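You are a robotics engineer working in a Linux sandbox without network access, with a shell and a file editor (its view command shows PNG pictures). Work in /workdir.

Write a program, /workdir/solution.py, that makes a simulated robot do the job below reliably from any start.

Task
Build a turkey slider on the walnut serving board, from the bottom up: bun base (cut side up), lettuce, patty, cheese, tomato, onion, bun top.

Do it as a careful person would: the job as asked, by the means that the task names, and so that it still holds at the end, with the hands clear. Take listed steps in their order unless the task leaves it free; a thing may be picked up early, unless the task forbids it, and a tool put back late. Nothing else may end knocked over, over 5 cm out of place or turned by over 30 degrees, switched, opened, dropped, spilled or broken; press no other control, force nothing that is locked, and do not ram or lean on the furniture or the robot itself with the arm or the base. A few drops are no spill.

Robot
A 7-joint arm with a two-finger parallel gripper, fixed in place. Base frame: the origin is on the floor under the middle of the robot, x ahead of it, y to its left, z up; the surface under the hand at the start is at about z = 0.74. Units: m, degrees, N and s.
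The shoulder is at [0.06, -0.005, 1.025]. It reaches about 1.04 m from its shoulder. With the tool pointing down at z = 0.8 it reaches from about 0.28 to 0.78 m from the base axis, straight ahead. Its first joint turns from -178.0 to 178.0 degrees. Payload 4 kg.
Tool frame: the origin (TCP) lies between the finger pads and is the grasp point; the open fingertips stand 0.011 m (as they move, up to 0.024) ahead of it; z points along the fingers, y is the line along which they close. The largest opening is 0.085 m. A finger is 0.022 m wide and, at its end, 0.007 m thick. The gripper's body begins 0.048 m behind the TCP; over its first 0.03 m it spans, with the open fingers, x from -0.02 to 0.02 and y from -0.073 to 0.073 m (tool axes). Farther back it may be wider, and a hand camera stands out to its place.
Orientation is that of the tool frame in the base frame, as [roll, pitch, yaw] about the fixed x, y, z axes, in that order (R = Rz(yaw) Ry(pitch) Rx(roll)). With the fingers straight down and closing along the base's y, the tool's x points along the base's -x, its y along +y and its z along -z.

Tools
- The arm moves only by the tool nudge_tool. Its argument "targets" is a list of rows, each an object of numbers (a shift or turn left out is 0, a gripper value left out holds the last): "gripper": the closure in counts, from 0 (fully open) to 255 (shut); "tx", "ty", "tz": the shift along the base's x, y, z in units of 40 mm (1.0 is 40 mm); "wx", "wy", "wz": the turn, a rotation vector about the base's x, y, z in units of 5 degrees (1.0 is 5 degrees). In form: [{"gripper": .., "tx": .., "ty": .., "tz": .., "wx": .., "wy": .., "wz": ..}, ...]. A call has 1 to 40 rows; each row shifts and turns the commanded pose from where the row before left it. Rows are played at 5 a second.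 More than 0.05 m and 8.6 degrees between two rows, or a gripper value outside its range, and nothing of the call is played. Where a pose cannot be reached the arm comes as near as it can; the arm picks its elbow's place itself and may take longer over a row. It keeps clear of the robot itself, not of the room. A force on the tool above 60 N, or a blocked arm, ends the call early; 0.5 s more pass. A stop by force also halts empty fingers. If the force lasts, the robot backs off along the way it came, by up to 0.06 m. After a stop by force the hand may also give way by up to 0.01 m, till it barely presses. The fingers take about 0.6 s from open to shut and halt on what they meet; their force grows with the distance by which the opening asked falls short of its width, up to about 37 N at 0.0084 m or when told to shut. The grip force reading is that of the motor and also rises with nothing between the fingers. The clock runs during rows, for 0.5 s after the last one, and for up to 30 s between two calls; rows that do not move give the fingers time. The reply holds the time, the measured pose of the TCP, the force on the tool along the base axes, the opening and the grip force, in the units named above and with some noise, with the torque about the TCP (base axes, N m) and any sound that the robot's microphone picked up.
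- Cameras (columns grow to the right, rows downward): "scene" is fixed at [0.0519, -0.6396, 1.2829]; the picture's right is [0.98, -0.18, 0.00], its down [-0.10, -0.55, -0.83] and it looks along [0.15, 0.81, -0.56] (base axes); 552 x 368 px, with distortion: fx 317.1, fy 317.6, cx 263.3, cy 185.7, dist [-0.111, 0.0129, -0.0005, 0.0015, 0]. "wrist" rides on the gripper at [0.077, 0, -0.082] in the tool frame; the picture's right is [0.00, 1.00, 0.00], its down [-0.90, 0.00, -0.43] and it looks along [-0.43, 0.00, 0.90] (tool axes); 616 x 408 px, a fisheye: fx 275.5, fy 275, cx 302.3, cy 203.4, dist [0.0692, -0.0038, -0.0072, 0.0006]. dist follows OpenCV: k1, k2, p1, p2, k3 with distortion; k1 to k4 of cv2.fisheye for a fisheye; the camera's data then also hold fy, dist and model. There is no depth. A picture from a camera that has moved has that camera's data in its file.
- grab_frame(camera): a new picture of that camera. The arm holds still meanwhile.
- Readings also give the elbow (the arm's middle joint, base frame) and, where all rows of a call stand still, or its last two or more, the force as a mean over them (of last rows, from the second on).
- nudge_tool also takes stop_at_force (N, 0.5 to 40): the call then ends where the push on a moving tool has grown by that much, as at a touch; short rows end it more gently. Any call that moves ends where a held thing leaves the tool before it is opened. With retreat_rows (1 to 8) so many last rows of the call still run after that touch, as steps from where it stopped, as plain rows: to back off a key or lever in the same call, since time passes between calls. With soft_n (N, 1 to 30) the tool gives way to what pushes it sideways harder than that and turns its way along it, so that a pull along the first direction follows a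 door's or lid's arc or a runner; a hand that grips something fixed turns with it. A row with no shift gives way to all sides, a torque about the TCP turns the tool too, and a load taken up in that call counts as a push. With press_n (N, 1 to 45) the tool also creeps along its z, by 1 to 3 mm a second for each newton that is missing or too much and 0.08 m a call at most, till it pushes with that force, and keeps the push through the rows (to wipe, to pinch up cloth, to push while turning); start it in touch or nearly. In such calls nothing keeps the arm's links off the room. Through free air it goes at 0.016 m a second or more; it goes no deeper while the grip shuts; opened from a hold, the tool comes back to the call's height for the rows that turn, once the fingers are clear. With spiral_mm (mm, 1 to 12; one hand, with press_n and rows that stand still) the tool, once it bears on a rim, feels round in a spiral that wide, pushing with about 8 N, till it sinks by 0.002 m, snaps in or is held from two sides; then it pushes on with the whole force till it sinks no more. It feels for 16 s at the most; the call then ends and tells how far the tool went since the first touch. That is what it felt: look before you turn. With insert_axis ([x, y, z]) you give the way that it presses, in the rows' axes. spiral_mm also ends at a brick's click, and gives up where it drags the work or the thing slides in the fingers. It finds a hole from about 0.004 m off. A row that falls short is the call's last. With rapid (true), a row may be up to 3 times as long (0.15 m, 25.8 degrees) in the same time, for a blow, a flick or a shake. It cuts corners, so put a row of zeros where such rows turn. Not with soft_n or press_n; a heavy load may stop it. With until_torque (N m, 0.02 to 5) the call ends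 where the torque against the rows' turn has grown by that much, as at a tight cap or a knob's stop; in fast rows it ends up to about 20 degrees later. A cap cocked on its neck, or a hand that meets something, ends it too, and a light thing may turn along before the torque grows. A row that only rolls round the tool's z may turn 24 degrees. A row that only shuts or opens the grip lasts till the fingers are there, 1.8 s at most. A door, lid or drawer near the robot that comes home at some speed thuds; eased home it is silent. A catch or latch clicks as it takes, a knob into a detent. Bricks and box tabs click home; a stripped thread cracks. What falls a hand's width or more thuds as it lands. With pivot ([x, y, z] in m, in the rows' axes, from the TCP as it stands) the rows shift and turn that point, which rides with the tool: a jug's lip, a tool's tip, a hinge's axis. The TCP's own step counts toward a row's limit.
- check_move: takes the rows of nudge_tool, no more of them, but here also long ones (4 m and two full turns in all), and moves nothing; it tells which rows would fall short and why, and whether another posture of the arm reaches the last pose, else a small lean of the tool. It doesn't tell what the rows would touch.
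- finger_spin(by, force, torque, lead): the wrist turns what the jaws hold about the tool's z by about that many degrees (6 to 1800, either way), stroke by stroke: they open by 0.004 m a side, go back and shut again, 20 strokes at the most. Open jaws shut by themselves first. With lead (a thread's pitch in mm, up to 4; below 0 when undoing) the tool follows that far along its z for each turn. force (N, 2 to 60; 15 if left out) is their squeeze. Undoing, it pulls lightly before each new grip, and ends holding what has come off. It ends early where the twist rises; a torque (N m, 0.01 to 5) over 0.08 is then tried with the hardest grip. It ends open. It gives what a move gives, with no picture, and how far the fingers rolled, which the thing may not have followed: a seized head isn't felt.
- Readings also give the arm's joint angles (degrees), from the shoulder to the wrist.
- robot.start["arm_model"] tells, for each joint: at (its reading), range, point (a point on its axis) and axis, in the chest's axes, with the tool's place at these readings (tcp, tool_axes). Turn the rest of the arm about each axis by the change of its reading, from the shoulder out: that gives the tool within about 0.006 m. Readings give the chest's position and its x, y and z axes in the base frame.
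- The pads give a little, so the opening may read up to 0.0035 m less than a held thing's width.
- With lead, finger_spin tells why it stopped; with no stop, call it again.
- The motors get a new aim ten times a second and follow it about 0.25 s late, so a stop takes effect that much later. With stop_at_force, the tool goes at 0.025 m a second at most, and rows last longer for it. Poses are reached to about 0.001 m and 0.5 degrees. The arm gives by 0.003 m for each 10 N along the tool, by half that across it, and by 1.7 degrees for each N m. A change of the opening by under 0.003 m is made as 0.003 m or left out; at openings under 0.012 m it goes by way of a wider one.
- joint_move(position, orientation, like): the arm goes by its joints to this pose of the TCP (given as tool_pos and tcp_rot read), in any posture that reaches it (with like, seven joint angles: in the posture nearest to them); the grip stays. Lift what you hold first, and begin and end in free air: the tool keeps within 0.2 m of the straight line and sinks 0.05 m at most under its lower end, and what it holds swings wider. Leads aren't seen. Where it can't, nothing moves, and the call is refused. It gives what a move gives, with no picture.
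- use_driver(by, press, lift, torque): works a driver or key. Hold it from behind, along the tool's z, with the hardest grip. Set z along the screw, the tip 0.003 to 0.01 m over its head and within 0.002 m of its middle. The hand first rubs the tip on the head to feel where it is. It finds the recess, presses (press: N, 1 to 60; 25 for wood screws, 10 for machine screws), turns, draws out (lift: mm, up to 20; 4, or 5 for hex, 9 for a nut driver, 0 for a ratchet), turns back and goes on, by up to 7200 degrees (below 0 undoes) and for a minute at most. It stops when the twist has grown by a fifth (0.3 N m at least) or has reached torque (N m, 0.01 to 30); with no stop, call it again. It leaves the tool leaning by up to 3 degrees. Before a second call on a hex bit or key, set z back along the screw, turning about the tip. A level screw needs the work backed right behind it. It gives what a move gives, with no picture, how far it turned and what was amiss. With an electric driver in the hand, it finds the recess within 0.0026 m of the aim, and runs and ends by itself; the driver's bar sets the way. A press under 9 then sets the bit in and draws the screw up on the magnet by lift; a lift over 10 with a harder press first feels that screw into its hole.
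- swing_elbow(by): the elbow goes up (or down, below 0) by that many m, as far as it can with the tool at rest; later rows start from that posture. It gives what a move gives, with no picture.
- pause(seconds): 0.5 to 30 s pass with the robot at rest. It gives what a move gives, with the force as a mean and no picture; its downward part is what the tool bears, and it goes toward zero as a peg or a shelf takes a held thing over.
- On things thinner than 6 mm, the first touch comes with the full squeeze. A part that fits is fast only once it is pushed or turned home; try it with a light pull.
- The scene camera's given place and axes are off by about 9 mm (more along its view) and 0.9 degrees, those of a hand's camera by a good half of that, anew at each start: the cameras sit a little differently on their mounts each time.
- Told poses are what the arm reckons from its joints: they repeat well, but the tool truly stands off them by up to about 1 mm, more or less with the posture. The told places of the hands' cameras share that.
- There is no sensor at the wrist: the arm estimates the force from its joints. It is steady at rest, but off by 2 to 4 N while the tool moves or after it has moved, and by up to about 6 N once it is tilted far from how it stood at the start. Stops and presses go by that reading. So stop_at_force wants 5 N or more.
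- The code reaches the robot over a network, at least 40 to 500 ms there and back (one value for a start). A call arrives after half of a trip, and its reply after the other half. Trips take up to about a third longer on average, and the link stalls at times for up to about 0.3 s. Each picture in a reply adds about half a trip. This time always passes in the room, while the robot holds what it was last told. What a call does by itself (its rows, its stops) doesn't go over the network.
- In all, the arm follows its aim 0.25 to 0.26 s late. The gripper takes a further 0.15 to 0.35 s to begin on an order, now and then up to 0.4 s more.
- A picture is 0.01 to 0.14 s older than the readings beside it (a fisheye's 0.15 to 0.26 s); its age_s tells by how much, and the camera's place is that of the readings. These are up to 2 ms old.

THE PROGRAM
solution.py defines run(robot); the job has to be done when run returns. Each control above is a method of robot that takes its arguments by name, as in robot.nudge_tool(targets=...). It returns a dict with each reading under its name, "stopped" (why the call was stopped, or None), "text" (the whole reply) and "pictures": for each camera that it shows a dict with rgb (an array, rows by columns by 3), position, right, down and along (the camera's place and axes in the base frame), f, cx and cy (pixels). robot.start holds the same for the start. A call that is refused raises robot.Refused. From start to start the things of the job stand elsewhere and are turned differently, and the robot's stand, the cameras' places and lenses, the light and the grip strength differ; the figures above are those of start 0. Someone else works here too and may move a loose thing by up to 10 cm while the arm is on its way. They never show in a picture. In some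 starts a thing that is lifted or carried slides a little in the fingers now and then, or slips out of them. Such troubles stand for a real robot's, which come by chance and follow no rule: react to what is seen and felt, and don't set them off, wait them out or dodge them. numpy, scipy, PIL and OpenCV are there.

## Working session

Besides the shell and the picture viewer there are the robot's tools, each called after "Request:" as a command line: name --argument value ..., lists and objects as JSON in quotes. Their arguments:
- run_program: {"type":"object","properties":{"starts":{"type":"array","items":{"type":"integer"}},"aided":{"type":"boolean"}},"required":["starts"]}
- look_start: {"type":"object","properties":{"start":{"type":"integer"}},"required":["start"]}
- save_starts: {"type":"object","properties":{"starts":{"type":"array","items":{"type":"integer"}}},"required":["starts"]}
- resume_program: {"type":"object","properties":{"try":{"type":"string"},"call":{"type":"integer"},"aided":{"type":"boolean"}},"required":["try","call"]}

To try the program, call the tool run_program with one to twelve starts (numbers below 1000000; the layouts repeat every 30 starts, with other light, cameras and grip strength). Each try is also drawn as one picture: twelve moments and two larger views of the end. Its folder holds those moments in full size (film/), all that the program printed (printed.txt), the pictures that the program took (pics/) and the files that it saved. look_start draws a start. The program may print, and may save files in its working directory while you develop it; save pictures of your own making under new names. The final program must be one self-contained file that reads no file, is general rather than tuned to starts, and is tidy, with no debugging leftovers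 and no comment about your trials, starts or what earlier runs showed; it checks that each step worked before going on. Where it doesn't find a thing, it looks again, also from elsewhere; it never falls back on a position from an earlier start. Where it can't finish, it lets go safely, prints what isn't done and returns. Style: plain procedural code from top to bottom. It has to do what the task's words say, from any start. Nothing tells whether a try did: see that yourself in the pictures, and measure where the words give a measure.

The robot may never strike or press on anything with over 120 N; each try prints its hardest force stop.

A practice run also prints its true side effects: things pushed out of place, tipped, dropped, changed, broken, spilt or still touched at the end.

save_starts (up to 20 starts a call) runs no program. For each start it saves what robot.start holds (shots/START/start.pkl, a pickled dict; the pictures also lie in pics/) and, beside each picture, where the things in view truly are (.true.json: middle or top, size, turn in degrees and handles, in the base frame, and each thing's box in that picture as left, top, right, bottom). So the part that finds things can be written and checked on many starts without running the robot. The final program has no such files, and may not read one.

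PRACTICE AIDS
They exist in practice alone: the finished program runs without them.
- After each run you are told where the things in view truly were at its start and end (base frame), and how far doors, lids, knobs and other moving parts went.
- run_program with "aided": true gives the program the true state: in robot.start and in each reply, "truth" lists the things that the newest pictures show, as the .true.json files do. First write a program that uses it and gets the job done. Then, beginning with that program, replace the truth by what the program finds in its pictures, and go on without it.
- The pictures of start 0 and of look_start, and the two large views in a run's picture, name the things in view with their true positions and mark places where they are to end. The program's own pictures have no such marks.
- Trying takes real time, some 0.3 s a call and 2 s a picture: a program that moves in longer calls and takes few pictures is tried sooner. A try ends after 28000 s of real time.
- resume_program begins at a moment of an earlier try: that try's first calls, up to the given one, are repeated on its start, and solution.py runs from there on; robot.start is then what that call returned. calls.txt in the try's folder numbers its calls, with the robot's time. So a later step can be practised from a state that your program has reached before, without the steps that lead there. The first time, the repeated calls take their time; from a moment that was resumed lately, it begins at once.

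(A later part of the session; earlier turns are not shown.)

```bash
cd /workdir; cat dev/src/b_vision.py dev/src/c_find.py; cat dev/x4.py dev/x0.py dev/wrap.py
```

```text
# ---------------------------------------------------------------- pictures

def camera_pose(view, mount=None):
    """The camera's place and its right, down and along axes, with the mount's error taken out."""
    mount = world["mount"] if mount is None else mount
    return (view["position"] + mount[:3] @ view["axes"],
            Rotation.from_rotvec(mount[3:]).as_matrix() @ view["axes"])


def project(view, points, mount=None):
    position, axes = camera_pose(view, mount)
    local = (points - position) @ axes.T
    sideways = np.linalg.norm(local[..., :2], axis=-1, keepdims=True) + 1e-9
    angle = np.arctan2(sideways, local[..., 2:])
    bent = angle * np.polyval([*view["dist"][::-1], 1], np.minimum(angle, 1.3) ** 2)
    return local[..., :2] / sideways * bent * view["focal"] + view["middle"]


def sample(image, pixels):
    pixels = pixels.astype(np.float32)
    return cv2.remap(image, pixels[..., 0], pixels[..., 1], cv2.INTER_LINEAR)


def plane(low, high, z, step):
    """A grid of points on a level plane; x runs along the rows and y down the columns."""
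    x, y = np.meshgrid(np.arange(low[0], high[0], step), np.arange(low[1], high[1], step))
    return np.dstack([x, y, np.full_like(x, z)])


def free_pixels(view):
    """1 where the picture may show food or boards; 0 on the hand, the card and the lens's rim."""
    free = np.zeros(view["raw"].shape[:2], np.uint8)
    cv2.circle(free, tuple(int(c) for c in view["middle"]), int(1.08 * view["focal"][0]), 1, -1)
    free[-25:] = 0
    position, axes = view["pose"]
    for part in hand_parts(view["opening"])[:4]:
        hull = cv2.convexHull(project(view, position + part @ axes.T).astype(np.int32))
        cv2.fillConvexPoly(free, hull, 0)
        cv2.polylines(free, [hull], True, 0, 6 if world["mount"].any() else 50)
    if world["card"]:
        (left, right), back = world["card"]["foot"], world["card"]["back"]
        slope = CARD_HEIGHT * (UP + back / CARD_RISE)
        corners = [left, right, right + slope, left + slope, left]
        border = np.vstack([np.linspace(a, b, 20) for a, b in zip(corners, corners[1:])])
        cv2.fillPoly(free, [project(view, border).astype(np.int32)], 0)
    return free.astype(np.float32)


def make_view(picture, pose, opening):
    view = dict(position=np.array(picture["position"]), pose=pose, opening=opening,
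                laden=bool(world["held"]),
                axes=np.array([picture["right"], picture["down"], picture["along"]]),
                focal=np.array([picture["f"], picture["fy"]]), dist=np.array(picture["dist"]),
                middle=np.array([picture["cx"], picture["cy"]]),
                raw=cv2.GaussianBlur(picture["rgb"].astype(np.float32), (0, 0), 0.7))
    view["free"] = free_pixels(view)
    return view


def table_pixels(view):
    """The colours that a view shows over the near part of the table."""
    pixels = project(view, plane((0.26, -0.4), (0.8, 0.55), TABLE, 0.01))
    return sample(view["raw"], pixels)[sample(view["free"], pixels) > 0.99] + 1


def white_balance(views):
    """Channel gains that give the table its known colour."""
    colours = np.vstack([table_pixels(view) for view in views])
    ratios = np.log(colours / colours[:, :1])
    wood = np.median(ratios, axis=0)
    for _ in range(3):
        wood = np.median(ratios[np.abs(ratios - wood).max(axis=1) < 0.2], axis=0)
    return (TABLE_COLOUR / np.exp(wood)).astype(np.float32)


def to_hsv(rgb):
    """Hue from -90 to 270, so that reds and purples lie together; saturation; value."""
    hue, saturation, value = cv2.split(cv2.cvtColor(rgb, cv2.COLOR_RGB2HSV))
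    return (hue + 90) % 360 - 90, saturation, value


def develop(view):
    """Balance a view's colours and scale them so that the table has a value of 1."""
    hue, saturation, value = to_hsv((table_pixels(view) * world["gains"])[None])
    wood = (np.abs(hue - WOOD_HUE) < 3.5) & (saturation > 0.33)
    if wood.sum() > 20:
        world["exposure"] = float(np.median(value[wood]))
    view["rgb"] = view["raw"] * world["gains"] / world["exposure"]
    view["hsv"] = hue, saturation, value = to_hsv(view["rgb"])
    wood = (hue > 32) & (saturation > 0.28) & (saturation < 0.65) & (value > 0.5)
    view["wood hue"] = WOOD_HUE + 1
    for _ in range(3):
        weight = (wood & (hue < view["wood hue"] + 2)).astype(np.float32)
        view["wood hue"] = WOOD_HUE + (cv2.blur((hue - WOOD_HUE) * weight, (121, 121))
                                       / (cv2.blur(weight, (121, 121)) + 0.1))


def ramp(x, start, end):
    return np.clip((x - start) / (end - start), 0, 1)


def band(x, low, high, soft):
    return ramp(x, low - soft, low + soft) * ramp(x, high + soft, high - soft)


def likeness(view, name):
    """For each pixel, from 0 to 1, how well its colour suits this thing.

    Hue carries most of the weight, as shadows and glare hardly change it.
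    """
    hue, saturation, value = view["hsv"]
    brown = band(hue, 17.5, 30.5, 1.5) * ramp(saturation, 0.2, 0.3) * ramp(value, 0.15, 0.25)
    chroma = saturation * value
    if name == "bun base":
        return (band(hue - view["wood hue"], 2.5, 20, 1.5) * band(saturation, 0.26, 0.56, 0.04)
                * ramp(value, 0.65, 0.85))
    if name == "lettuce":
        return band(hue, 64, 115, 4) * ramp(saturation, 0.2, 0.35) * ramp(value, 0.2, 0.3)
    if name == "cheese":
        # Under a laden hand the cheese lies in shade and looks orange.
        yellow = band(hue, 39.5, 60, 1.5) * ramp(saturation, 0.45, 0.58) * ramp(value, 0.4, 0.6)
        orange = band(hue, 33, 60, 1.5) * ramp(saturation, 0.66, 0.74) * ramp(value, 0.25, 0.35)
        return np.maximum(yellow, orange * view["laden"])
    if name == "tomato":
        return band(hue, 0, 17.5, 2) * ramp(saturation, 0.15, 0.3) * ramp(value, 0.25, 0.4)
    if name == "onion":
        return band(hue, -70, 4, 4) * ramp(saturation, 0.04, 0.1) * ramp(value, 0.2, 0.3)
    if name == "patty":
        return brown * ramp(chroma, 0.15, 0.45)
    if name == "bun top":
        golden = band(hue, 25, 37.5, 1.5) * ramp(saturation, 0.62, 0.72)
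        return np.maximum(brown, golden) * ramp(chroma, 0.22, 0.55)
    if name == "sesame":
        yellower, brighter = (cv2.morphologyEx(image, cv2.MORPH_TOPHAT, np.ones((5, 5)))
                              for image in (hue, view["rgb"][..., 1]))
        return ramp(yellower, 1, 4) * ramp(brighter, 0.03, 0.12)
    if name == "walnut board":
        return band(hue, 12, 30.5, 1.5) * ramp(saturation, 0.2, 0.3) * ramp(value, 0.06, 0.12)
    if name == "blue board":
        return band(hue, 185, 240, 5) * ramp(saturation, 0.12, 0.22) * ramp(value, 0.25, 0.35)
    return ramp(saturation, 0.32, 0.24) * ramp(value, 0.55, 0.7) * band(hue, 20, 130, 5)


def overhead(views, name, grid):
    """The likeness to a thing on a level grid, blended from the views, and where they see it."""
    total, weights = 0, 0
    for view in views:
        pixels = project(view, grid)
        distance = np.linalg.norm(grid - view["position"], axis=-1)
        weight = sample(view["free"], pixels) / distance**6
        total = total + weight * sample(likeness(view, name), pixels)
        weights = weights + weight
    return (total / (weights + 1e-6)).astype(np.float32), weights > 0


def disc_mean(image, inner, outer):
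    y, x = np.ogrid[-int(outer):int(outer) + 1, -int(outer):int(outer) + 1]
    kernel = ((np.hypot(x, y) >= inner) & (np.hypot(x, y) <= outer)).astype(np.float32)
    return cv2.filter2D(image, -1, kernel / kernel.sum())


# ---------------------------------------------------------------- finding things

def patch(views, name, centre, reach, step):
    """The convex outline of the largest patch of a thing's colour on the level through centre.

    Returns its corners and the share of it that is cut off from view, or None.
    """
    grid = plane(centre - reach, centre + reach, centre[2], step)
    match, seen = overhead(views, name, grid)
    mask = cv2.morphologyEx((match > 0.5).astype(np.uint8), cv2.MORPH_OPEN, np.ones((5, 5)))
    contours = cv2.findContours(mask, cv2.RETR_EXTERNAL, cv2.CHAIN_APPROX_NONE)[0]
    if not contours:
        return None
    contour = max(contours, key=cv2.contourArea)
    clear = cv2.erode(seen.astype(np.uint8), np.ones((5, 5)), borderValue=0)
    hull = cv2.convexHull(contour)[:, 0]
    return (grid[hull[:, 1], hull[:, 0], :2].astype(np.float32),
            1 - clear[contour[:, 0, 1], contour[:, 0, 0]].mean())


def centroid(outline):
    moments = cv2.moments(outline * 1000)
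    return np.array([moments["m10"], moments["m01"]]) / max(moments["m00"], 1e-9) / 1000


def calibrate(views, marks):
    """Find the error of the camera's mount from the middles of things seen from several sides.

    marks maps each thing to its rough middle; only the sheets' heights are taken as known.
    """
    sightings = []
    for view in views:
        for index, (name, mark) in enumerate(marks.items()):
            if angle_between(unit(view["position"] - mark), UP) > 45:
                continue
            found = patch([view], name, mark, 0.06, 0.0007)
            if found is None or found[1] > 0:
                continue
            if 0.75 < cv2.contourArea(found[0]) / (np.pi * LAYERS[name]["radius"] ** 2) < 1.45:
                middle = np.append(centroid(found[0]), mark[2])
                sightings.append((view, index, project(view, middle)))
    start = np.concatenate([np.zeros(6), *marks.values()])
    spread = np.concatenate([[0.006] * 3, [0.01] * 3,
                             *[[1, 1, 0.0005 if name in SHEETS else 0.01] for name in marks]])

    def errors(x):
        seen = [(project(view, x[6 + 3 * i:9 + 3 * i], x[:6]) - pixel) / 0.3
                for view, i, pixel in sightings]
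        return np.concatenate([(x - start) / spread, *seen])

    result = least_squares(errors, start, loss="soft_l1", f_scale=1.5, x_scale=0.01)
    world["mount"] = result.x[:6]
    return len(sightings), np.median(np.abs(result.fun[len(start):])) * 0.3


def outline(view, name, centre, normal, directions):
    """The points of a round thing's outline that lie farthest along each picture direction."""
    circle = heading(np.arange(0, 360, 5.0))
    rims = np.vstack([radius * circle + height * UP for radius, height in RIMS[name]])
    pixels = project(view, centre + rims @ lean(normal).T)
    return pixels[np.argmax(directions @ pixels.T, axis=1)]


def edges(view, name, points, directions, reach):
    """Search across an expected outline for the real one; returns its points and which are clear."""
    offsets = np.arange(-reach - 6, reach + 6.1, 0.5)
    pixels = points[:, None] + offsets[:, None] * directions[:, None]
    match = sample(likeness(view, name), pixels)
    step = cv2.filter2D(match, -1, np.float32([[1 / 10] * 10 + [0] + [-1 / 10] * 10]))
    liking = step * (np.abs(offsets) <= reach) - 0.15 * (offsets / reach) ** 2
    rough = np.argmax(liking, axis=1)
    colours = np.log(sample(view["rgb"], pixels) + 0.05)
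    if name == "bun base":
        change = np.gradient(colours[..., 0] - colours[..., 1], axis=1)
    else:
        change = np.linalg.norm(np.gradient(colours - 0.8 * colours.mean(axis=2, keepdims=True),
                                            axis=1), axis=2)
    fine = np.argmax(change * np.exp(-((offsets - offsets[rough, None]) / 4) ** 2), axis=1)
    rays = np.arange(len(points))
    free = sample(view["free"], points[:, None])[:, 0] > 0.99
    return pixels[rays, fine], free & (step[rays, rough] > 0.3), free


def fit_disc(views, name, centre, normal=UP, stiffness=1.0):
    """Fit a round thing's middle and normal to its outline in the views.

    Stiffness says how firmly the given height and normal are believed. Also returns the
    share of the outline that matches, in the view where it matches worst.
    """
    directions = heading(np.arange(0, 360, 6.0))[:, :2]
    start = np.concatenate([centre, normal[:2], [0]])
    belief = np.array([0, 0, 100 * stiffness, 3 * stiffness, 3 * stiffness, 2])

    def shape(x):
        return x[:3], unit(np.append(x[3:5], np.sqrt(max(1 - x[3:5] @ x[3:5], 0.01))))

    def gaps(x):
        return [np.sum((outline(view, name, *shape(x), directions) - points) * directions, axis=1)
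                + x[5] for view, (points, _, _) in zip(views, found)]

    def errors(x):
        return np.concatenate([(x - start) * belief,
                               *[gap[clear] for gap, (_, clear, _) in zip(gaps(x), found)]])

    x = start
    for reach in (16, 8, 4):
        found = [edges(view, name, outline(view, name, *shape(x), directions), directions, reach)
                 for view in views]
        x = least_squares(errors, x, loss="soft_l1", f_scale=0.7, max_nfev=25,
                          x_scale=[0.001, 0.001, 0.001, 0.05, 0.05, 1]).x
    quality = min(np.sum(clear & (np.abs(gap) < 2.5)) / max(free.sum(), 30)
                  for gap, (_, clear, free) in zip(gaps(x), found))
    return *shape(x), quality


def fit_sheet(views, name, centre):
    """A sheet's middle and the direction of its sides, or None.

    The height is triangulated if there are several views, else taken from centre.
    """
    outlines = [patch([view], name, centre, 0.06, 0.0007) for view in views]
    if any(found is None or found[1] > 0.1 for found in outlines):
        return None
    if np.mean([cv2.contourArea(found[0]) for found in outlines]) < LAYERS[name]["radius"] ** 2:
        return None
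    middles = [np.append(centroid(found[0]), centre[2]) for found in outlines]
    if len(views) > 1:
        rays = [unit(middle - camera_pose(view)[0]) for middle, view in zip(middles, views)]
        across = [np.eye(3) - np.outer(ray, ray) for ray in rays]
        middles = [np.linalg.solve(sum(across), sum(a @ m for a, m in zip(across, middles)))]
    return middles[0], cv2.minAreaRect(outlines[-1][0] * 1000)[2]


def spot(views, name, low, high, z, avoid=()):
    """Where between two corners a round patch of a layer's colour stands out most, and how well."""
    step = 0.002
    radius = LAYERS[name]["radius"] / step
    grid = plane(low[:2] - 0.05, high[:2] + 0.05, z, step)
    match = overhead(views, name, grid)[0]
    score = disc_mean(match, 0, 0.95 * radius) - disc_mean(match, 1.1 * radius, 1.5 * radius)
    score[np.any((grid[..., :2] < low[:2]) | (grid[..., :2] > high[:2]), axis=-1)] = -1
    for place in avoid:
        score[np.linalg.norm(grid[..., :2] - place[:2], axis=-1) < 0.035] = -1
    best = np.unravel_index(np.argmax(score), score.shape)
    return grid[best], float(score[best])


def seeds(views, centre):
    """The share of sesame seeds around a place: what tells the bun top from the patty."""
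    return overhead(views, "sesame", plane(centre - 0.013, centre + 0.013, centre[2], 0.001))[0].mean()


def beyond_edge(points, centre, yaw, size):
    """How far points lie outside a rectangle; negative inside it."""
    local = (points[..., :2] - centre[:2]) @ turn(UP, yaw)[:2, :2]
    return np.max(np.abs(local) - np.array(size) / 2, axis=-1)


def find_board(views, name, low, high):
    """Match a board's rectangle to the views; returns its middle and yaw, or None."""
    size, top = BOARDS[name]["size"], TABLE + BOARDS[name]["height"]
    grid = plane(low[:2], high[:2], top, 0.005)
    match, seen = overhead(views, name, grid)
    match = (2 * match - 1) * seen
    best = (0.0, None)
    for yaw in range(0, 180, 4):
        edge = beyond_edge(plane((-0.18, -0.18), (0.181, 0.181), 0, 0.005), np.zeros(2), yaw, size)
        inside, around = edge < 0, (edge >= 0) & (edge < 0.02)
        score = cv2.filter2D(match, -1, np.float32(inside / inside.sum() - around / around.sum()),
                             borderType=cv2.BORDER_CONSTANT)
        if score.max() > best[0]:
            best = (score.max(), [*grid.reshape(-1, 3)[np.argmax(score), :2], yaw])
    if best[0] < 0.9:
        return None
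    grid = plane(np.array(best[1][:2]) - 0.17, np.array(best[1][:2]) + 0.17, top, 0.0015)
    match, seen = overhead(views, name, grid)
    border = seen & (np.abs(beyond_edge(grid, best[1], best[1][2], size)) < 0.012)

    def errors(x):
        return ramp(beyond_edge(grid[border], x, x[2], size), 0.004, -0.002) - match[border]

    x = least_squares(errors, best[1], x_scale=[0.001, 0.001, 1]).x
    return dict(centre=np.array([x[0], x[1], top]), yaw=x[2])


def find_serving_board(views):
    """Look for the walnut board around its place on the map."""
    centre = world["boards"]["walnut board"]["centre"]
    return find_board(views, "walnut board", centre - 0.25, centre + 0.25)


def find_card(views):
    """The foot of the recipe card: the long near edge of the white patch behind the boards."""
    grid = plane((0.55, WORKSPACE[0, 1]), WORKSPACE[1], TABLE, 0.003)
    white = overhead(views, "white board", grid)[0] > 0.5
    for name, board in world["boards"].items():
        white &= beyond_edge(grid, board["centre"], board["yaw"], BOARDS[name]["size"]) > 0.015
    white = cv2.morphologyEx(white.astype(np.uint8), cv2.MORPH_OPEN, np.ones((2, 2)))
    best = (0.2, None)
    for contour in cv2.findContours(white, cv2.RETR_EXTERNAL, cv2.CHAIN_APPROX_SIMPLE)[0]:
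        hull = cv2.approxPolyDP(cv2.convexHull(contour), 3, True)[:, 0]
        corners = grid[hull[:, 1], hull[:, 0]]
        for a, b in zip(corners, np.roll(corners, 1, axis=0)):
            if abs(a[1] - b[1]) > max(best[0], abs(a[0] - b[0])):
                back = unit(np.cross(a - b, UP)) * np.sign(a[1] - b[1])
                if (corners.mean(axis=0) - a) @ back > 0.02:
                    best = (abs(a[1] - b[1]), dict(foot=(a, b), back=back))
    return best[1]


def note_board(name, board):
    """Put a board on the map; True if it has moved. The stack goes along with its board."""
    shift = board["centre"] - world["boards"].get(name, board)["centre"]
    moved = np.linalg.norm(shift) > 0.008
    world["boards"][name] = board
    if moved and name == "walnut board":
        for layer in world["stack"]:
            world["things"][layer]["centre"] += shift
    return moved


def map_boards(views):
    """Find the boards and the recipe card."""
    for name in BOARDS:
        board = find_board(views, name, *WORKSPACE)
        if board:
            note_board(name, board)
    world["card"] = world["card"] or find_card(views)
    for view in views:
        view["free"] = free_pixels(view)


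def map_food(views):
    """Find roughly where each layer that is not yet on the stack lies."""
    loose = [name for name in LAYERS if name not in world["stack"]]
    stack = [world["things"][name]["centre"] for name in world["stack"][-1:]]
    found = {}
    for name in loose:
        avoid = stack if name != loose[0] else []
        if name == "bun top" and "patty" in found:
            avoid = avoid + [found["patty"]]
        centre, score = spot(views, name, *WORKSPACE, TABLE + 0.015, avoid)
        world["things"].pop(name, None)
        if score > 0.3:
            found[name] = centre
    if "patty" in found and "bun top" in found:
        found["patty"], found["bun top"] = sorted((found["patty"], found["bun top"]),
                                                  key=lambda centre: seeds(views, centre))
    for name, centre in found.items():
        centre[2] = ground(centre, 0.01, loose) + LAYERS[name]["height"] / 2
        world["things"][name] = dict(centre=centre, normal=UP)


_lip, _op = lies_in_place, openings
def lies_in_place(name):
    ok = _lip(name)
    if ok and name == "patty":
        raise RuntimeError("experiment over")
    return ok
def openings(name):
    o = _op(name)
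    return (0.022, *o[1:]) if name == "lettuce" else o


# ---- development wrapper (not part of the final program)
def _instrument():
    import pickle, time, traceback, types
    G = globals(); log = open('log.txt', 'w'); state = dict(n=0, depth=0, T={}); calls = []
    def fmt(x):
        if isinstance(x, np.ndarray): return str(np.round(x, 4).tolist()) if x.size < 8 else 'arr'
        if isinstance(x, (float, np.floating)): return '%.4g' % x
        if isinstance(x, dict): return 'view' if 'raw' in x else '{' + ' '.join('%s:%s' % (k, fmt(v)) for k, v in x.items()) + '}'
        if isinstance(x, (list, tuple)): return '(' + ' '.join(fmt(v) for v in x[:8]) + ')'
        if isinstance(x, types.SimpleNamespace): return ''
        return str(x)[:40]
    def say(*a): log.write('  ' * state['depth'] + ' '.join(map(str, a)) + '\n'); log.flush()
    G['_say'] = say; G['_state'] = state
    def trace(name, enter):
        f = G[name]
        def g(*a, **k):
            if enter: say('>', name, *[fmt(x) for x in a if isinstance(x, str)]); state['depth'] += 1
            held = world.get('held')
            try: r = f(*a, **k)
            finally: state['depth'] -= enter
            extra = ''
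            if name == 'measure': extra = fmt(world['things'].get(a[0]))
            if name == 'map_food': extra = fmt({k: v['centre'] for k, v in world['things'].items()})
            if name == 'map_boards': extra = fmt(world['boards']) + fmt(world['card'])
            if name == 'calibrate': extra = fmt(world['mount'])
            if name == 'still_held': extra = fmt(held)
            if name in ('measure', 'still_held') and state['T']:
                n = a[0] if name == 'measure' else held['name']
                t = [t for k, t in state['T'].items() if n in k]
                if t: extra += ' TRUE %s top %s %s' % (t[0]['centre'], t[0]['top_z'], t[0].get('lies_open', ''))
                if t and name == 'still_held': extra += ' TRUEOFF ' + fmt((np.array(t[0]['centre']) - a[0]['pose'][0]) @ a[0]['pose'][1] - held['centre'])
            say('<' if enter else '=', name, *[fmt(x) for x in a if isinstance(x, str)], '->', fmt(r), extra); return r
        G[name] = g
    for n in 'survey examine pick deliver set_down set_aside calibrate_camera feel_offset reset_posture'.split():
        if n in G: trace(n, 1)
    for n in 'measure fit_disc fit_sheet plan_grasp still_held stack_is_there lies_in_place map_food map_boards calibrate'.split() + EXTRA:
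        if n in G: trace(n, 0)
    def proxy(robot):
        def method(name):
            def call(**k):
                state['n'] += 1
                try: r = getattr(robot, name)(**k)
                except robot.Refused as e: say('#%d REFUSED' % state['n'], name, e); calls.append((name, k, None)); raise
                for t in r.pop('truth', None) or []: state['T'][t['name']] = t
                calls.append((name, k, {**r, 'pictures': {c: {a: b for a, b in p.items() if a != 'rgb'} for c, p in r.get('pictures', {}).items()}}))
                if name == 'grab_frame': say('#%d PIC' % state['n'])
                elif 'tool_pos' in r: say('#%d' % state['n'], name[:5], 't%.0f' % r['clock'], r['tool_pos'], r['tcp_rot'], 'F', r['wrist_force'], 'w', r['grip_width'], r['finger_force'], 'e%.2f' % r['elbow'][2], ('STOP ' + r['stopped'][:150]) if r['stopped'] else '')
                return r
            return call
        return types.SimpleNamespace(start=robot.start, Refused=robot.Refused, **{n: method(n) for n in ('nudge_tool', 'grab_frame', 'joint_move', 'pause', 'check_move', 'swing_elbow')})
    inner = G['run']
    def outer(robot):
        t0 = time.process_time(); say('TUNE')
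        try: inner(proxy(robot))
        except Exception: say(traceback.format_exc()); print('EXC', traceback.format_exc()[-300:])
        say('cpu', time.process_time() - t0, 'mount', fmt(world['mount']))
        pickle.dump(dict(calls=calls, T=state['T'], start={k: v for k, v in robot.start.items() if k != 'pictures'}), open('calls.pkl', 'wb'))
    G['run'] = outer
ATTEMPTS = 22
EXTRA = ['spot', 'find_board', 'seeds', 'is_there', 'note_board']
_instrument()
```

```bash
cd /workdir; ls runs | tail -12; cat dev/pics.py dev/lg.sh dev/t33.py; grep -n -v "^ *#[0-9]* nudge\|spot\|find_board" runs/027_start225/log.txt | sed -n 1,200p | cut -c1-260 | grep -n -i "patty\|PIC\|still_held\|survey" | tail -70
```

```text
026_start35
026_start37
026_start46
026_start57
027_start212
027_start220
027_start225
027_start34
027_start46
027_start48
027_start53
027_start57
import sys,glob,cv2,numpy as np,os,re
# usage: pics.py run n1 n2 .. [--crop ..] [--s] [--c]   (n = call numbers of PIC in log.txt)
a=sys.argv[1:]; crop=None; s=1; cols=4; sel=[]; i=0
while i<len(a):
    if a[i]=='--crop': crop=list(map(int,a[i+1:i+5])); i+=5
    elif a[i]=='--s': s=float(a[i+1]); i+=2
    elif a[i]=='--c': cols=int(a[i+1]); i+=2
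    elif 'start' in a[i]:
        run=glob.glob(f'/workdir/runs/{a[i]}')[0]; fs=[f for f in sorted(glob.glob(run+'/pics/*_wrist.png'),key=lambda f:int(os.path.basename(f).split('_')[0]))][1:]
        ns=[int(x) for x in re.findall(r'#(\d+) PIC',open(run+'/log.txt').read())]; fs=fs[-len(ns):]; F=dict(zip(ns,fs)); tag=a[i][4:]; i+=1
    elif ':' in a[i]: p,q=map(int,a[i].split(':')); sel+=[(tag,n,F[n]) for n in ns if p<=n<=q]; i+=1
    else: sel.append((tag,int(a[i]),F[int(a[i])])); i+=1
ims=[]
for t,n,f in sel:
    im=cv2.imread(f)
    if crop: im=im[crop[1]:crop[3],crop[0]:crop[2]]
    im=cv2.resize(im,None,fx=s,fy=s,interpolation=cv2.INTER_AREA if s<1 else cv2.INTER_CUBIC)
    cv2.putText(im,f'{t} #{n}',(3,14),0,0.5,(0,255,255),1); ims.append(im)
while len(ims)%cols: ims.append(ims[0]*0)
cv2.imwrite('/workdir/dev/s.png',np.vstack([np.hstack(ims[i:i+cols]) for i in range(0,len(ims),cols)]))
#!/bin/bash
# condensed log: lg.sh run [pattern]
grep -E "measure|still_held|stack_is_there|lies_in|plan_grasp|> survey|> set_aside|REFUSED|Trace|Error|STOP.*(limit|left|block|short)|${2:-@@@}" /workdir/runs/$1/log.txt | sed -e 's/normal:\[0.0, 0.0, 1.0\]//; s/normal:\[0.0, 0.0, -1.0\]//; s/centre://g; s/^ *//; s/, /,/g; s/-> //; s/^= //' | cut -c1-200
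import re,glob,sys,pickle,numpy as np
for d in sorted(sum([glob.glob('runs/%s_start*'%r) for r in sys.argv[1:]],[])):
    L=open(d+'/log.txt').read().split('\n'); out=[]; after=False; last=''; tb=None; prev=False
    for l in L:
        if ' nudge ' in l: last=l
        m=re.search(r'measure bun base -> True.*TRUE (\[.*?\])',l)
        if m: tb=np.array(eval(m.group(1)))
        m=re.search(r'still_held -> (\w+) \{name:lettuce pitch:(\S+).*top \S+ (\S+) TRUEOFF (\[.*\])',l)
        if m and (not prev or m.group(1)=='False'): out.append('%s p%s w%s open %s'%('held' if m.group(1)=='True' else 'LOST',m.group(2),re.search(r' w (\S+)',last).group(1),m.group(3)))
        if m: prev=m.group(1)=='True'
        if '< set_down' in l: after=True; prev=False
        m=re.search(r'measure (\S+) -> True .*TRUE (\[.*?\]) top (\S+) ?(\S*)',l)
        if m and after:
            c=np.array(eval(m.group(2))); after=False
            if m.group(1)=='lettuce': out.append('laid d%.0f ridge %.0f open %s'%(np.hypot(*(c-tb)[:2])*1e3,(float(m.group(3))-0.773)*1e3,m.group(4)))
            if m.group(1)=='patty': out.append('patty d%.0f'%(np.hypot(*(c-tb)[:2])*1e3))
    T=pickle.load(open(d+'/calls.pkl','rb'))['T']; le=T['lettuce leaf']
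    print(d[5:].replace('_start','/'),' | '.join(out),'|| end d%.0f open %s'%(np.hypot(*(np.array(le['centre'])-T['bun base']['centre'])[:2])*1e3,le.get('lies_open')))
109:183:< examine patty -> (view view) 
110:184:= lies_in_place patty -> False 
111:185:= plan_grasp patty -> (-7.572 0) 
112:186:> pick patty
113:188:  #76 PIC
114:190:  = is_there patty -> True 
116:193:  = fit_disc patty -> ([0.5067, -0.0633, 0.7566] [0.0319, -0.0127, 0.9994] 0.8) 
117:194:  = measure patty -> True {centre:[0.5067, -0.0633, 0.7565] normal:[0.0, 0.0, 1.0]} TRUE [0.507, -0.063, 0.756] top 0.764 
118:199:  #81 PIC
119:200:  = fit_disc patty -> ([0.5204, -0.0628, 0.7699] [-0.0033, 0.0003, 1.0] 0.09756) 
120:201:  = still_held -> False {name:patty pitch:0 normal:[0.0, 0.0, -1.0] centre:[0.0, 0.0, 0.0147] slipped:True} TRUE [0.508, -0.063, 0.756] top 0.764  TRUEOFF [0.001, -0.0, 0.0139]
121:202:< pick patty -> False 
122:203:> examine patty
123:205:  #83 PIC
124:207:  #85 PIC
126:210:  = fit_disc patty -> ([0.5066, -0.0633, 0.7568] [-0.0047, -0.0204, 0.9998] 0.8167) 
127:211:  = measure patty -> True {centre:[0.5066, -0.0633, 0.7565] normal:[0.0, 0.0, 1.0]} TRUE [0.508, -0.063, 0.756] top 0.764 
128:212:< examine patty -> (view view) 
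129:213:= lies_in_place patty -> False 
130:214:= plan_grasp patty -> (-37.44 0) 
131:215:> pick patty
132:217:  #87 PIC
133:219:  = is_there patty -> True 
135:222:  = fit_disc patty -> ([0.5072, -0.0633, 0.7565] [0.0215, -0.0152, 0.9997] 0.85) 
136:223:  = measure patty -> True {centre:[0.5072, -0.0633, 0.7565] normal:[0.0, 0.0, 1.0]} TRUE [0.508, -0.063, 0.756] top 0.764 
137:228:  #92 PIC
138:229:  = fit_disc patty -> ([0.5012, -0.0582, 0.7959] [0.0058, -0.0172, 0.9998] 0.4634) 
139:230:  = still_held -> True {name:patty pitch:0 normal:[0.0, 0.0, -1.0] centre:[0.0, 0.0, 0.0147] slipped:False} TRUE [0.507, -0.063, 0.796] top 0.824  TRUEOFF [0.0001, 0.0002, -0.0003]
140:231:< pick patty -> True 
142:234:  #94 PIC
143:235:  = fit_disc patty -> ([0.4671, 0.1422, 0.8168] [0.0372, -0.0155, 0.9992] 0.6341) 
144:236:  = still_held -> True {name:patty pitch:0 normal:[0.0, 0.0, -1.0] centre:[0.0, 0.0, 0.0147] slipped:False} TRUE [0.474, 0.145, 0.817] top 0.845  TRUEOFF [0.0006, 0.0001, -0.0004]
150:248:> examine patty
151:250:  #101 PIC
152:252:  #103 PIC
154:255:  = fit_disc patty -> ([0.4861, 0.1381, 0.7722] [-0.3018, -0.2094, 0.9301] 0.25) 
155:256:  = measure patty -> True {centre:[0.5001, 0.1367, 0.782] normal:[0.0, 0.0, 1.0]} TRUE [0.483, 0.14, 0.769] top 0.781 
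156:257:< examine patty -> (view view) 
157:258:= lies_in_place patty -> False 
158:259:= plan_grasp patty -> (17.84 0) 
159:260:> pick patty
160:262:  #105 PIC
161:264:  = is_there patty -> False 
162:265:< pick patty -> False 
163:266:> examine patty
164:268:  #107 PIC
165:270:  #109 PIC
167:273:  = fit_disc patty -> ([0.4826, 0.1395, 0.7683] [-0.2332, -0.178, 0.956] 0.9167) 
168:274:  = measure patty -> True {centre:[0.4826, 0.1395, 0.7683] normal:[-0.2332, -0.178, 0.956]} TRUE [0.483, 0.14, 0.769] top 0.781 
169:275:< examine patty -> (view view) 
170:276:= lies_in_place patty -> False 
171:277:= plan_grasp patty -> (38.96 0) 
172:278:> pick patty
173:280:  #111 PIC
174:282:  = is_there patty -> True 
176:285:  = fit_disc patty -> ([0.4827, 0.1404, 0.768] [-0.236, -0.1631, 0.958] 0.85) 
177:286:  = measure patty -> True {centre:[0.4827, 0.1404, 0.768] normal:[-0.236, -0.1631, 0.958]} TRUE [0.483, 0.14, 0.769] top 0.781 
178:291:  #116 PIC
179:292:  = fit_disc patty -> ([0.4815, 0.1414, 0.8075] [-0.2265, -0.082, 0.9706] 0.9512) 
180:293:  = still_held -> True {name:patty pitch:0 normal:[-0.0, -0.0, -1.0] centre:[-0.0, -0.0, 0.0147] slipped:False} TRUE [0.483, 0.14, 0.809] top 0.822  TRUEOFF [0.0003, 0.0006, -0.0013]
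181:294:< pick patty -> True 
183:297:  #118 PIC
184:298:  = fit_disc patty -> ([0.4752, 0.1474, 0.8366] [0.054, 0.0581, 0.9968] 0.9286) 
185:299:  = still_held -> True {name:patty pitch:0 normal:[-0.0, -0.0, -1.0] centre:[-0.0, -0.0, 0.0147] slipped:False} TRUE [0.477, 0.147, 0.838] top 0.846  TRUEOFF [0.0011, 0.0003, -0.0012]
187:303:  #120 PIC
188:304:  = fit_disc patty -> ([0.4841, 0.1513, 0.9259] [0.0469, 0.0618, 0.997] 0.95) 
189:305:  = still_held -> True {name:patty pitch:0 normal:[-0.0, -0.0, -1.0] centre:[-0.0, -0.0, 0.0147] slipped:False} TRUE [0.486, 0.151, 0.927] top 0.935  TRUEOFF [0.0012, -0.0003, -0.0011]
194:312:    #121 PIC
195:313:    = fit_disc patty -> ([0.4842, 0.1511, 0.9259] [0.0396, 0.0484, 0.998] 0.9) 
196:314:    = still_held -> True {name:patty pitch:0 normal:[-0.0, -0.0, -1.0] centre:[-0.0, -0.0, 0.0147] slipped:False} TRUE [0.486, 0.151, 0.927] top 0.935  TRUEOFF [0.0012, -0.0003, -0.0011]
```

```bash
cd /workdir; sed -n 186,247p runs/027_start225/log.txt | cut -c1-230; python3 dev/pics.py 027_start225 76 81 87 92 94 101 --c 3 --s 0.9
```

```text
> pick patty
  #75 nudge t159 [0.5077, -0.0645, 0.8463] [-179.8, 0.0, -7.6] F [0.6, 0.1, -0.8] w 0.0724 0.0 e1.38 
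  #76 PIC
  = spot patty -> ([0.5047, -0.0624, 0.7565] 0.813) 
  = is_there patty -> True 
  = spot patty -> ([0.5047, -0.0624, 0.7565] 0.8354) 
  = seeds -> 0.003947 
  = fit_disc patty -> ([0.5067, -0.0633, 0.7566] [0.0319, -0.0127, 0.9994] 0.8) 
  = measure patty -> True {centre:[0.5067, -0.0633, 0.7565] normal:[0.0, 0.0, 1.0]} TRUE [0.507, -0.063, 0.756] top 0.764 
  #77 nudge t163 [0.5064, -0.0639, 0.7829] [179.8, 0.2, -7.6] F [-0.3, 0.9, -0.3] w 0.0724 0.1 e1.35 
  #78 nudge t165 [0.5063, -0.0627, 0.7683] [-179.7, 0.0, -7.6] F [0.0, -0.3, 0.8] w 0.0724 0.0 e1.34 
  #79 nudge t169 [0.5069, -0.0626, 0.7686] [-180.0, -0.2, -7.6] F [-0.1, 0.9, 3.4] w 0.0556 0.1 e1.34 
  #80 nudge t170 [0.5069, -0.0629, 0.7846] [-180.0, -0.2, -7.6] F [0.5, 0.0, -0.9] w 0.052 0.1 e1.35 STOP stopped in row 4: the held thing left the tool; the commanded pose is now the measured one
  #81 PIC
  = fit_disc patty -> ([0.5204, -0.0628, 0.7699] [-0.0033, 0.0003, 1.0] 0.09756) 
  = still_held -> False {name:patty pitch:0 normal:[0.0, 0.0, -1.0] centre:[0.0, 0.0, 0.0147] slipped:True} TRUE [0.508, -0.063, 0.756] top 0.764  TRUEOFF [0.001, -0.0, 0.0139]
< pick patty -> False 
> examine patty
  #82 nudge t175 [0.477, 0.0554, 0.8306] [158.0, 0.0, -7.4] F [-0.4, 0.5, -0.6] w 0.0848 0.1 e1.35 
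  #83 PIC
  #84 nudge t178 [0.448, -0.1698, 0.8299] [-157.7, -0.1, -7.4] F [1.3, -0.3, -1.8] w 0.0848 0.1 e1.35 
  #85 PIC
  = spot patty -> ([0.5067, -0.0633, 0.7565] 0.8695) 
  = seeds -> 0.004027 
  = fit_disc patty -> ([0.5066, -0.0633, 0.7568] [-0.0047, -0.0204, 0.9998] 0.8167) 
  = measure patty -> True {centre:[0.5066, -0.0633, 0.7565] normal:[0.0, 0.0, 1.0]} TRUE [0.508, -0.063, 0.756] top 0.764 
< examine patty -> (view view) 
= lies_in_place patty -> False 
= plan_grasp patty -> (-37.44 0) 
> pick patty
  #86 nudge t182 [0.5067, -0.0636, 0.846] [179.9, 0.2, -37.6] F [-0.1, -0.6, 0.0] w 0.072 0.0 e1.38 
  #87 PIC
  = spot patty -> ([0.5066, -0.0633, 0.7565] 0.8899) 
  = is_there patty -> True 
  = spot patty -> ([0.5066, -0.0633, 0.7565] 0.8778) 
  = seeds -> 0.004535 
  = fit_disc patty -> ([0.5072, -0.0633, 0.7565] [0.0215, -0.0152, 0.9997] 0.85) 
  = measure patty -> True {centre:[0.5072, -0.0633, 0.7565] normal:[0.0, 0.0, 1.0]} TRUE [0.508, -0.063, 0.756] top 0.764 
  #88 nudge t186 [0.5077, -0.0635, 0.7831] [179.9, 0.2, -37.6] F [-0.7, 0.9, 0.9] w 0.072 0.0 e1.35 
  #89 nudge t188 [0.5068, -0.0628, 0.7681] [179.9, -0.3, -37.1] F [0.6, 0.3, 0.7] w 0.072 0.1 e1.34 
  #90 nudge t190 [0.5075, -0.063, 0.769] [180.0, -0.2, -37.1] F [0.5, 0.6, 2.9] w 0.054 1.3 e1.34 
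  #91 nudge t192 [0.507, -0.0627, 0.8104] [180.0, -0.2, -37.6] F [0.3, -0.6, -1.3] w 0.0527 2.3 e1.36 
  #92 PIC
  = fit_disc patty -> ([0.5012, -0.0582, 0.7959] [0.0058, -0.0172, 0.9998] 0.4634) 
  = still_held -> True {name:patty pitch:0 normal:[0.0, 0.0, -1.0] centre:[0.0, 0.0, 0.0147] slipped:False} TRUE [0.507, -0.063, 0.796] top 0.824  TRUEOFF [0.0001, 0.0002, -0.0003]
< pick patty -> True 
> deliver
  #93 nudge t197 [0.4734, 0.1449, 0.8313] [-180.0, -0.1, 20.0] F [0.9, 0.1, -1.4] w 0.0527 2.7 e1.38 
  #94 PIC
  = fit_disc patty -> ([0.4671, 0.1422, 0.8168] [0.0372, -0.0155, 0.9992] 0.6341) 
  = still_held -> True {name:patty pitch:0 normal:[0.0, 0.0, -1.0] centre:[0.0, 0.0, 0.0147] slipped:False} TRUE [0.474, 0.145, 0.817] top 0.845  TRUEOFF [0.0006, 0.0001, -0.0004]
  = spot lettuce -> ([0.5295, 0.1665, 0.7737] 0.94) 
  = is_there lettuce -> True 
  = stack_is_there -> True 
  > set_down
    #95 nudge t199 [0.5301, 0.1678, 0.8318] [179.7, 0.2, 20.0] F [-0.5, -0.5, -1.2] w 0.0527 2.3 e1.35 
    #96 nudge t201 [0.5304, 0.1656, 0.81] [-179.6, 0.0, 20.5] F [0.7, 0.5, 1.3] w 0.0533 2.4 e1.34 
    #97 nudge t203 [0.5295, 0.1674, 0.798] [-180.0, 0.0, 20.0] F [0.2, -0.1, 3.8] w 0.0533 2.7 e1.33 
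    #98 nudge t205 [0.5298, 0.1673, 0.7973] [-180.0, 0.0, 20.0] F [1.1, 0.2, 1.3] w 0.0661 0.0 e1.33 
    #99 nudge t207 [0.5303, 0.1666, 0.8571] [-180.0, 0.0, 20.0] F [0.4, 1.2, -1.5] w 0.0661 0.1 e1.36 
  < set_down -> True 
< deliver -> True 
```

View /workdir/dev/s.png

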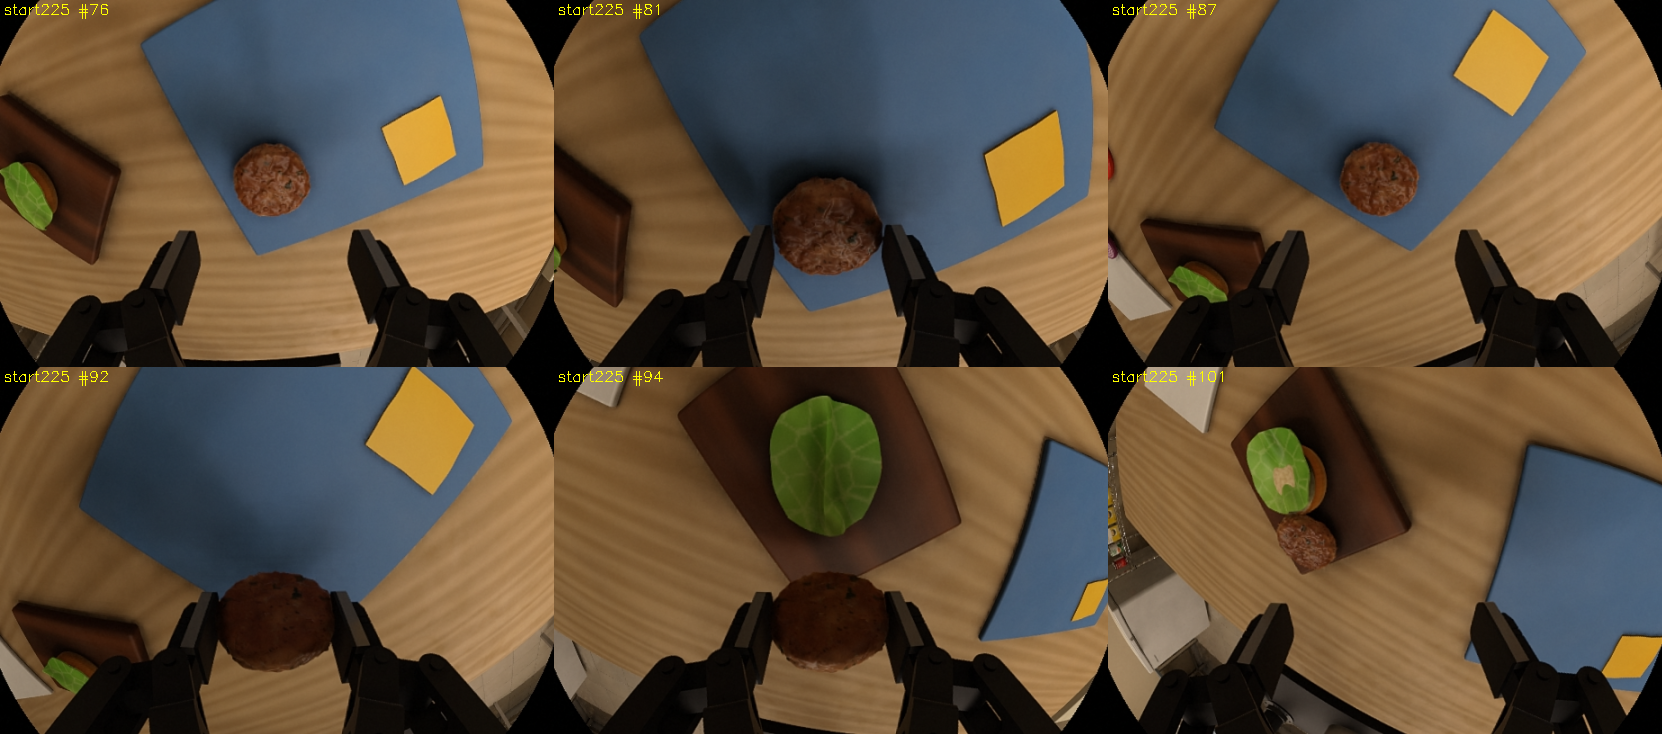

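```bash
cd /workdir; cat > dev/t34.py <<'E'
import re,glob,numpy as np,collections
H={'bun base':.017,'patty':.015,'tomato':.009,'onion':.008,'bun top':.028}
st=collections.defaultdict(list); grips=collections.defaultdict(list)
for f in sorted(glob.glob('runs/*/log.txt')):
    run=f.split('/')[1]
    if int(run[:3])<12: continue
    q=None; last=''; first=False
    for l in open(f):
        if ' nudge ' in l: last=l
        if '> pick' in l: first=True
        m=re.search(r'= fit_disc .*\] ([\d.]+)\)',l)
        if m: q=float(m.group(1))
        m=re.search(r'still_held -> (\w+) \{name:(bun base|patty|tomato|onion|bun top) pitch:(\S+).*TRUE (\[.*?\]) top (\S+)',l)
        if m:
            n=m.group(2); c=eval(m.group(4)); e=float(m.group(5))-c[2]-H[n]/2
            w=re.search(r' w (\S+) (\S+)',last)
            if m.group(1)=='True': st[n].append((run,round(e*1e3),q,float(w.group(1)),float(w.group(2))))
            if first: grips[n].append((run,m.group(1),float(w.group(1)),float(w.group(2))))
            first=False
for n,v in st.items():
    e=np.array([x[1] for x in v]); q=np.array([x[2] for x in v]); F=np.array([x[4] for x in v])
    print(n,len(v),'e pct',np.percentile(e,[50,90,99,100]),'q pct',np.percentile(q,[0,1,5,50]).round(2),'F',np.percentile(F,[0,5,50,95,100]))
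    print('  ',[x for x in v if x[1]>7][:10])
    print('   lowq',[x for x in v if x[2]<0.7][:14])
    g=grips[n]; print('   grips',len(g),'missed',[x for x in g if x[1]=='False'])
E
python3 dev/t34.py
```

```text
bun base 167 e pct [ 2.    7.    9.34 10.  ] q pct [0.31 0.32 0.38 0.58] F [0.  0.  0.3 0.8 1. ]
   [('014_start0', 8, 0.7179, 0.0524, 0.7), ('015_start0', 9, 0.3947, 0.0524, 0.1), ('016_start0', 8, 0.8158, 0.0524, 0.2), ('016_start0', 10, 0.4103, 0.0524, 0.0), ('016_start5', 8, 0.7, 0.0503, 0.4), ('016_start8', 8, 0.725, 0.0525, 0.2), ('019_start35', 8, 0.8, 0.0524, 0.2), ('019_start57', 10, 0.5641, 0.0524, 0.0), ('026_start35', 8, 0.8333, 0.0524, 0.2)]
   lowq [('014_start0', 2, 0.5789, 0.0524, 0.0), ('014_start0', 2, 0.5526, 0.0524, 0.0), ('014_start0', 2, 0.4872, 0.0524, 0.4), ('014_start0', 2, 0.5122, 0.0524, 0.4), ('014_start0', 2, 0.6154, 0.0524, 0.1), ('014_start0', 2, 0.6053, 0.0524, 0.1), ('014_start0', 2, 0.4872, 0.0524, 0.2), ('014_start0', 2, 0.5, 0.0524, 0.2), ('014_start10', 1, 0.5312, 0.0524, 0.5), ('014_start10', 1, 0.6875, 0.0524, 0.3), ('014_start10', 2, 0.4516, 0.0524, 0.3), ('014_start10', 1, 0.4848, 0.0524, 1.0), ('014_start10', 1, 0.4062, 0.0524, 0.3), ('014_start10', 2, 0.5135, 0.0524, 0.2)]
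   grips 84 missed [('014_start10', 'False', 0.0524, 0.6), ('017_start43', 'False', 0.0525, 0.5)]
patty 140 e pct [ 1.   4.  16.1 21. ] q pct [0.46 0.64 0.75 0.9 ] F [0.    0.595 2.    4.2   5.3  ]
   [('017_start48', 8, 0.8293, 0.0525, 0.2), ('026_start212', 9, 0.6923, 0.0525, 0.2), ('026_start212', 10, 0.641, 0.0525, 0.2), ('027_start225', 20, 0.4634, 0.0527, 2.3), ('027_start225', 21, 0.6341, 0.0527, 2.7)]
   lowq [('026_start212', 9, 0.6923, 0.0525, 0.2), ('026_start212', 10, 0.641, 0.0525, 0.2), ('027_start225', 20, 0.4634, 0.0527, 2.3), ('027_start225', 21, 0.6341, 0.0527, 2.7)]
   grips 70 missed [('027_start225', 'False', 0.052, 0.1)]
tomato 113 e pct [1. 3. 7. 7.] q pct [0.21 0.86 0.92 1.  ] F [0.  1.2 1.9 2.6 4.5]
   []
   lowq [('016_start4', 0, 0.2143, 0.0486, 0.0)]
   grips 54 missed []
onion 90 e pct [0.5 4.  7.  7. ] q pct [0.2  0.36 0.95 1.  ] F [0.1   0.625 2.    3.6   4.2  ]
   []
   lowq [('016_start1', 4, 0.38, 0.0446, 0.1), ('017_start39', 0, 0.2, 0.0447, 0.1)]
   grips 47 missed [('017_start43', 'False', 0.0437, 0.1)]
bun top 68 e pct [2.   3.   4.33 5.  ] q pct [0.65 0.67 0.72 0.9 ] F [0.    0.035 0.3   0.9   1.   ]
   []
   lowq [('016_start8', 3, 0.6842, 0.0511, 0.3), ('017_start49', 2, 0.6486, 0.0512, 0.5), ('019_start34', 4, 0.6923, 0.0507, 0.5)]
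   grips 34 missed []
```

```bash
cd /workdir; cat > dev/t35.py <<'E'
import re,glob,numpy as np,collections,sys
out=collections.defaultdict(list)
for f in sorted(glob.glob('runs/*/log.txt')):
    run=f.split('/')[1]
    if int(run[:3])<14: continue
    cur=None; rows=[]
    for l in open(f):
        m=re.search(r'> pick (.*)',l)
        if m: cur=m.group(1).strip(); rows=[]
        if cur and ' nudge ' in l: rows.append(l)
        m=re.search(r'still_held -> (\w+)',l)
        if m and cur and len(rows)>=2:
            g=lambda r: tuple(float(x) for x in re.search(r' w (\S+) (\S+)',r).groups())
            fz=eval(re.search(r'F (\[.*?\])',rows[-2]).group(1))[2]
            out[cur].append((run,g(rows[-2]),fz,g(rows[-1]),m.group(1))); cur=None
for x in out[sys.argv[1]]: print(x[0].replace('_start','/'),*x[1],'fz',x[2],'|',*x[3],'' if x[4]=='True' else 'MISS')
E
python3 dev/t35.py patty | column -c 200
```

```text
bash: column: command not found
Exception ignored on flushing sys.stdout:
BrokenPipeError: [Errno 32] Broken pipe
```

```bash
cd /workdir; python3 dev/t35.py patty | paste - - - | expand -t 50
```

```text
014/10 0.052 2.6 fz 1.2 | 0.0516 2.7              014/4 0.0506 6.0 fz 2.0 | 0.0506 5.1              015/0 0.0529 1.6 fz 2.5 | 0.0529 1.7 
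015/10 0.0524 2.3 fz 1.7 | 0.0524 1.3             015/12 0.0525 2.4 fz 1.3 | 0.0525 1.7             015/16 0.0528 0.8 fz 0.9 | 0.0524 1.4 
015/16 0.0524 0.0 fz 0.5 | 0.0524 0.6             015/25 0.0528 3.3 fz 1.2 | 0.0523 2.3             015/4 0.0515 4.1 fz 1.7 | 0.0515 3.1 
016/0 0.0529 1.1 fz 1.1 | 0.0529 1.9              016/1 0.0529 2.5 fz 1.9 | 0.0529 2.0              016/10 0.0512 5.1 fz 1.6 | 0.0508 4.5 
016/12 0.0529 2.2 fz 1.9 | 0.0529 1.7             016/16 0.0528 0.8 fz -0.3 | 0.0528 1.4            016/2 0.0525 1.5 fz 0.2 | 0.0525 0.3 
016/3 0.0528 1.4 fz 1.8 | 0.0524 1.0              016/4 0.0515 3.3 fz 0.1 | 0.0515 3.7              016/4 0.0515 3.5 fz -0.4 | 0.0515 3.6 
016/6 0.0532 2.6 fz 1.1 | 0.0528 1.9              016/7 0.0531 2.0 fz 1.6 | 0.0531 1.3              016/8 0.0533 1.2 fz -2.2 | 0.0533 2.3 
017/39 0.052 1.3 fz 0.5 | 0.052 1.1               017/41 0.0532 2.2 fz 1.2 | 0.0529 1.3             017/43 0.0528 2.0 fz -1.0 | 0.0528 1.8 
017/44 0.0525 1.7 fz 0.9 | 0.0525 1.6             017/45 0.0532 1.3 fz 0.6 | 0.0528 1.6             017/47 0.0619 0.1 fz -0.3 | 0.0527 2.6 
017/48 0.0525 0.1 fz 0.9 | 0.0525 0.0             017/49 0.0529 1.3 fz 0.4 | 0.0524 0.9             017/50 0.0527 2.8 fz 2.4 | 0.0527 2.3 
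017/51 0.0515 4.2 fz 1.8 | 0.0512 3.4             017/52 0.0533 2.6 fz 1.8 | 0.0528 3.0             017/53 0.0528 2.1 fz 1.0 | 0.0528 2.0 
019/34 0.0526 2.6 fz 2.0 | 0.0526 2.3             019/35 0.0524 1.7 fz 1.0 | 0.0524 2.4             019/36 0.0532 2.8 fz 4.7 | 0.0528 2.0 
019/37 0.0524 3.0 fz 2.3 | 0.0524 2.4             019/46 0.0524 2.6 fz 2.1 | 0.0521 1.4             019/53 0.0525 2.5 fz 3.0 | 0.0525 2.1 
019/54 0.0515 5.0 fz 3.0 | 0.0511 3.7             019/55 0.0529 2.1 fz 2.2 | 0.0529 2.0             019/56 0.0512 4.3 fz 3.5 | 0.0507 4.1 
019/57 0.0528 3.2 fz 1.6 | 0.0528 3.0             019/58 0.0529 2.5 fz 1.7 | 0.0525 2.1             019/59 0.0529 2.4 fz 3.9 | 0.0524 1.1 
023/1001 0.0509 4.2 fz 2.6 | 0.0509 4.2           023/220 0.0528 1.9 fz 4.2 | 0.0524 2.3            023/225 0.0527 2.1 fz 1.1 | 0.0527 2.1 
023/237 0.0532 3.1 fz 1.8 | 0.0528 2.1            026/212 0.0525 1.5 fz 1.3 | 0.0525 1.0            026/212 0.0525 0.4 fz 0.4 | 0.0525 0.2 
026/220 0.0528 1.6 fz 2.6 | 0.0528 1.8            026/220 0.0528 2.5 fz 3.1 | 0.0528 2.2            026/225 0.0533 2.1 fz 1.4 | 0.0527 1.5 
026/34 0.053 2.6 fz 1.3 | 0.0526 1.6              026/35 0.0512 3.8 fz 2.6 | 0.0512 3.4             026/37 0.0512 4.8 fz 3.5 | 0.0512 4.9 
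026/46 0.0524 1.5 fz 1.4 | 0.0524 1.7             026/46 0.0513 5.4 fz 1.8 | 0.0509 4.0             026/57 0.0532 3.2 fz 3.4 | 0.0528 2.1 
027/212 0.0528 1.4 fz 2.2 | 0.0525 0.6            027/220 0.0528 1.9 fz 1.8 | 0.0528 1.9            027/225 0.0556 0.1 fz 3.4 | 0.052 0.1 MISS
027/225 0.054 1.3 fz 2.9 | 0.0527 2.3             027/225 0.0533 2.0 fz -1.0 | 0.0533 2.2           027/225 0.0533 2.7 fz 0.1 | 0.0533 2.0 
027/46 0.0528 1.2 fz 1.5 | 0.0524 0.7             027/48 0.0525 0.8 fz 0.2 | 0.0525 1.0             027/53 0.0528 2.0 fz 1.4 | 0.0528 0.9 
027/57 0.0532 3.3 fz 3.8 | 0.0528 2.0                                                               
```

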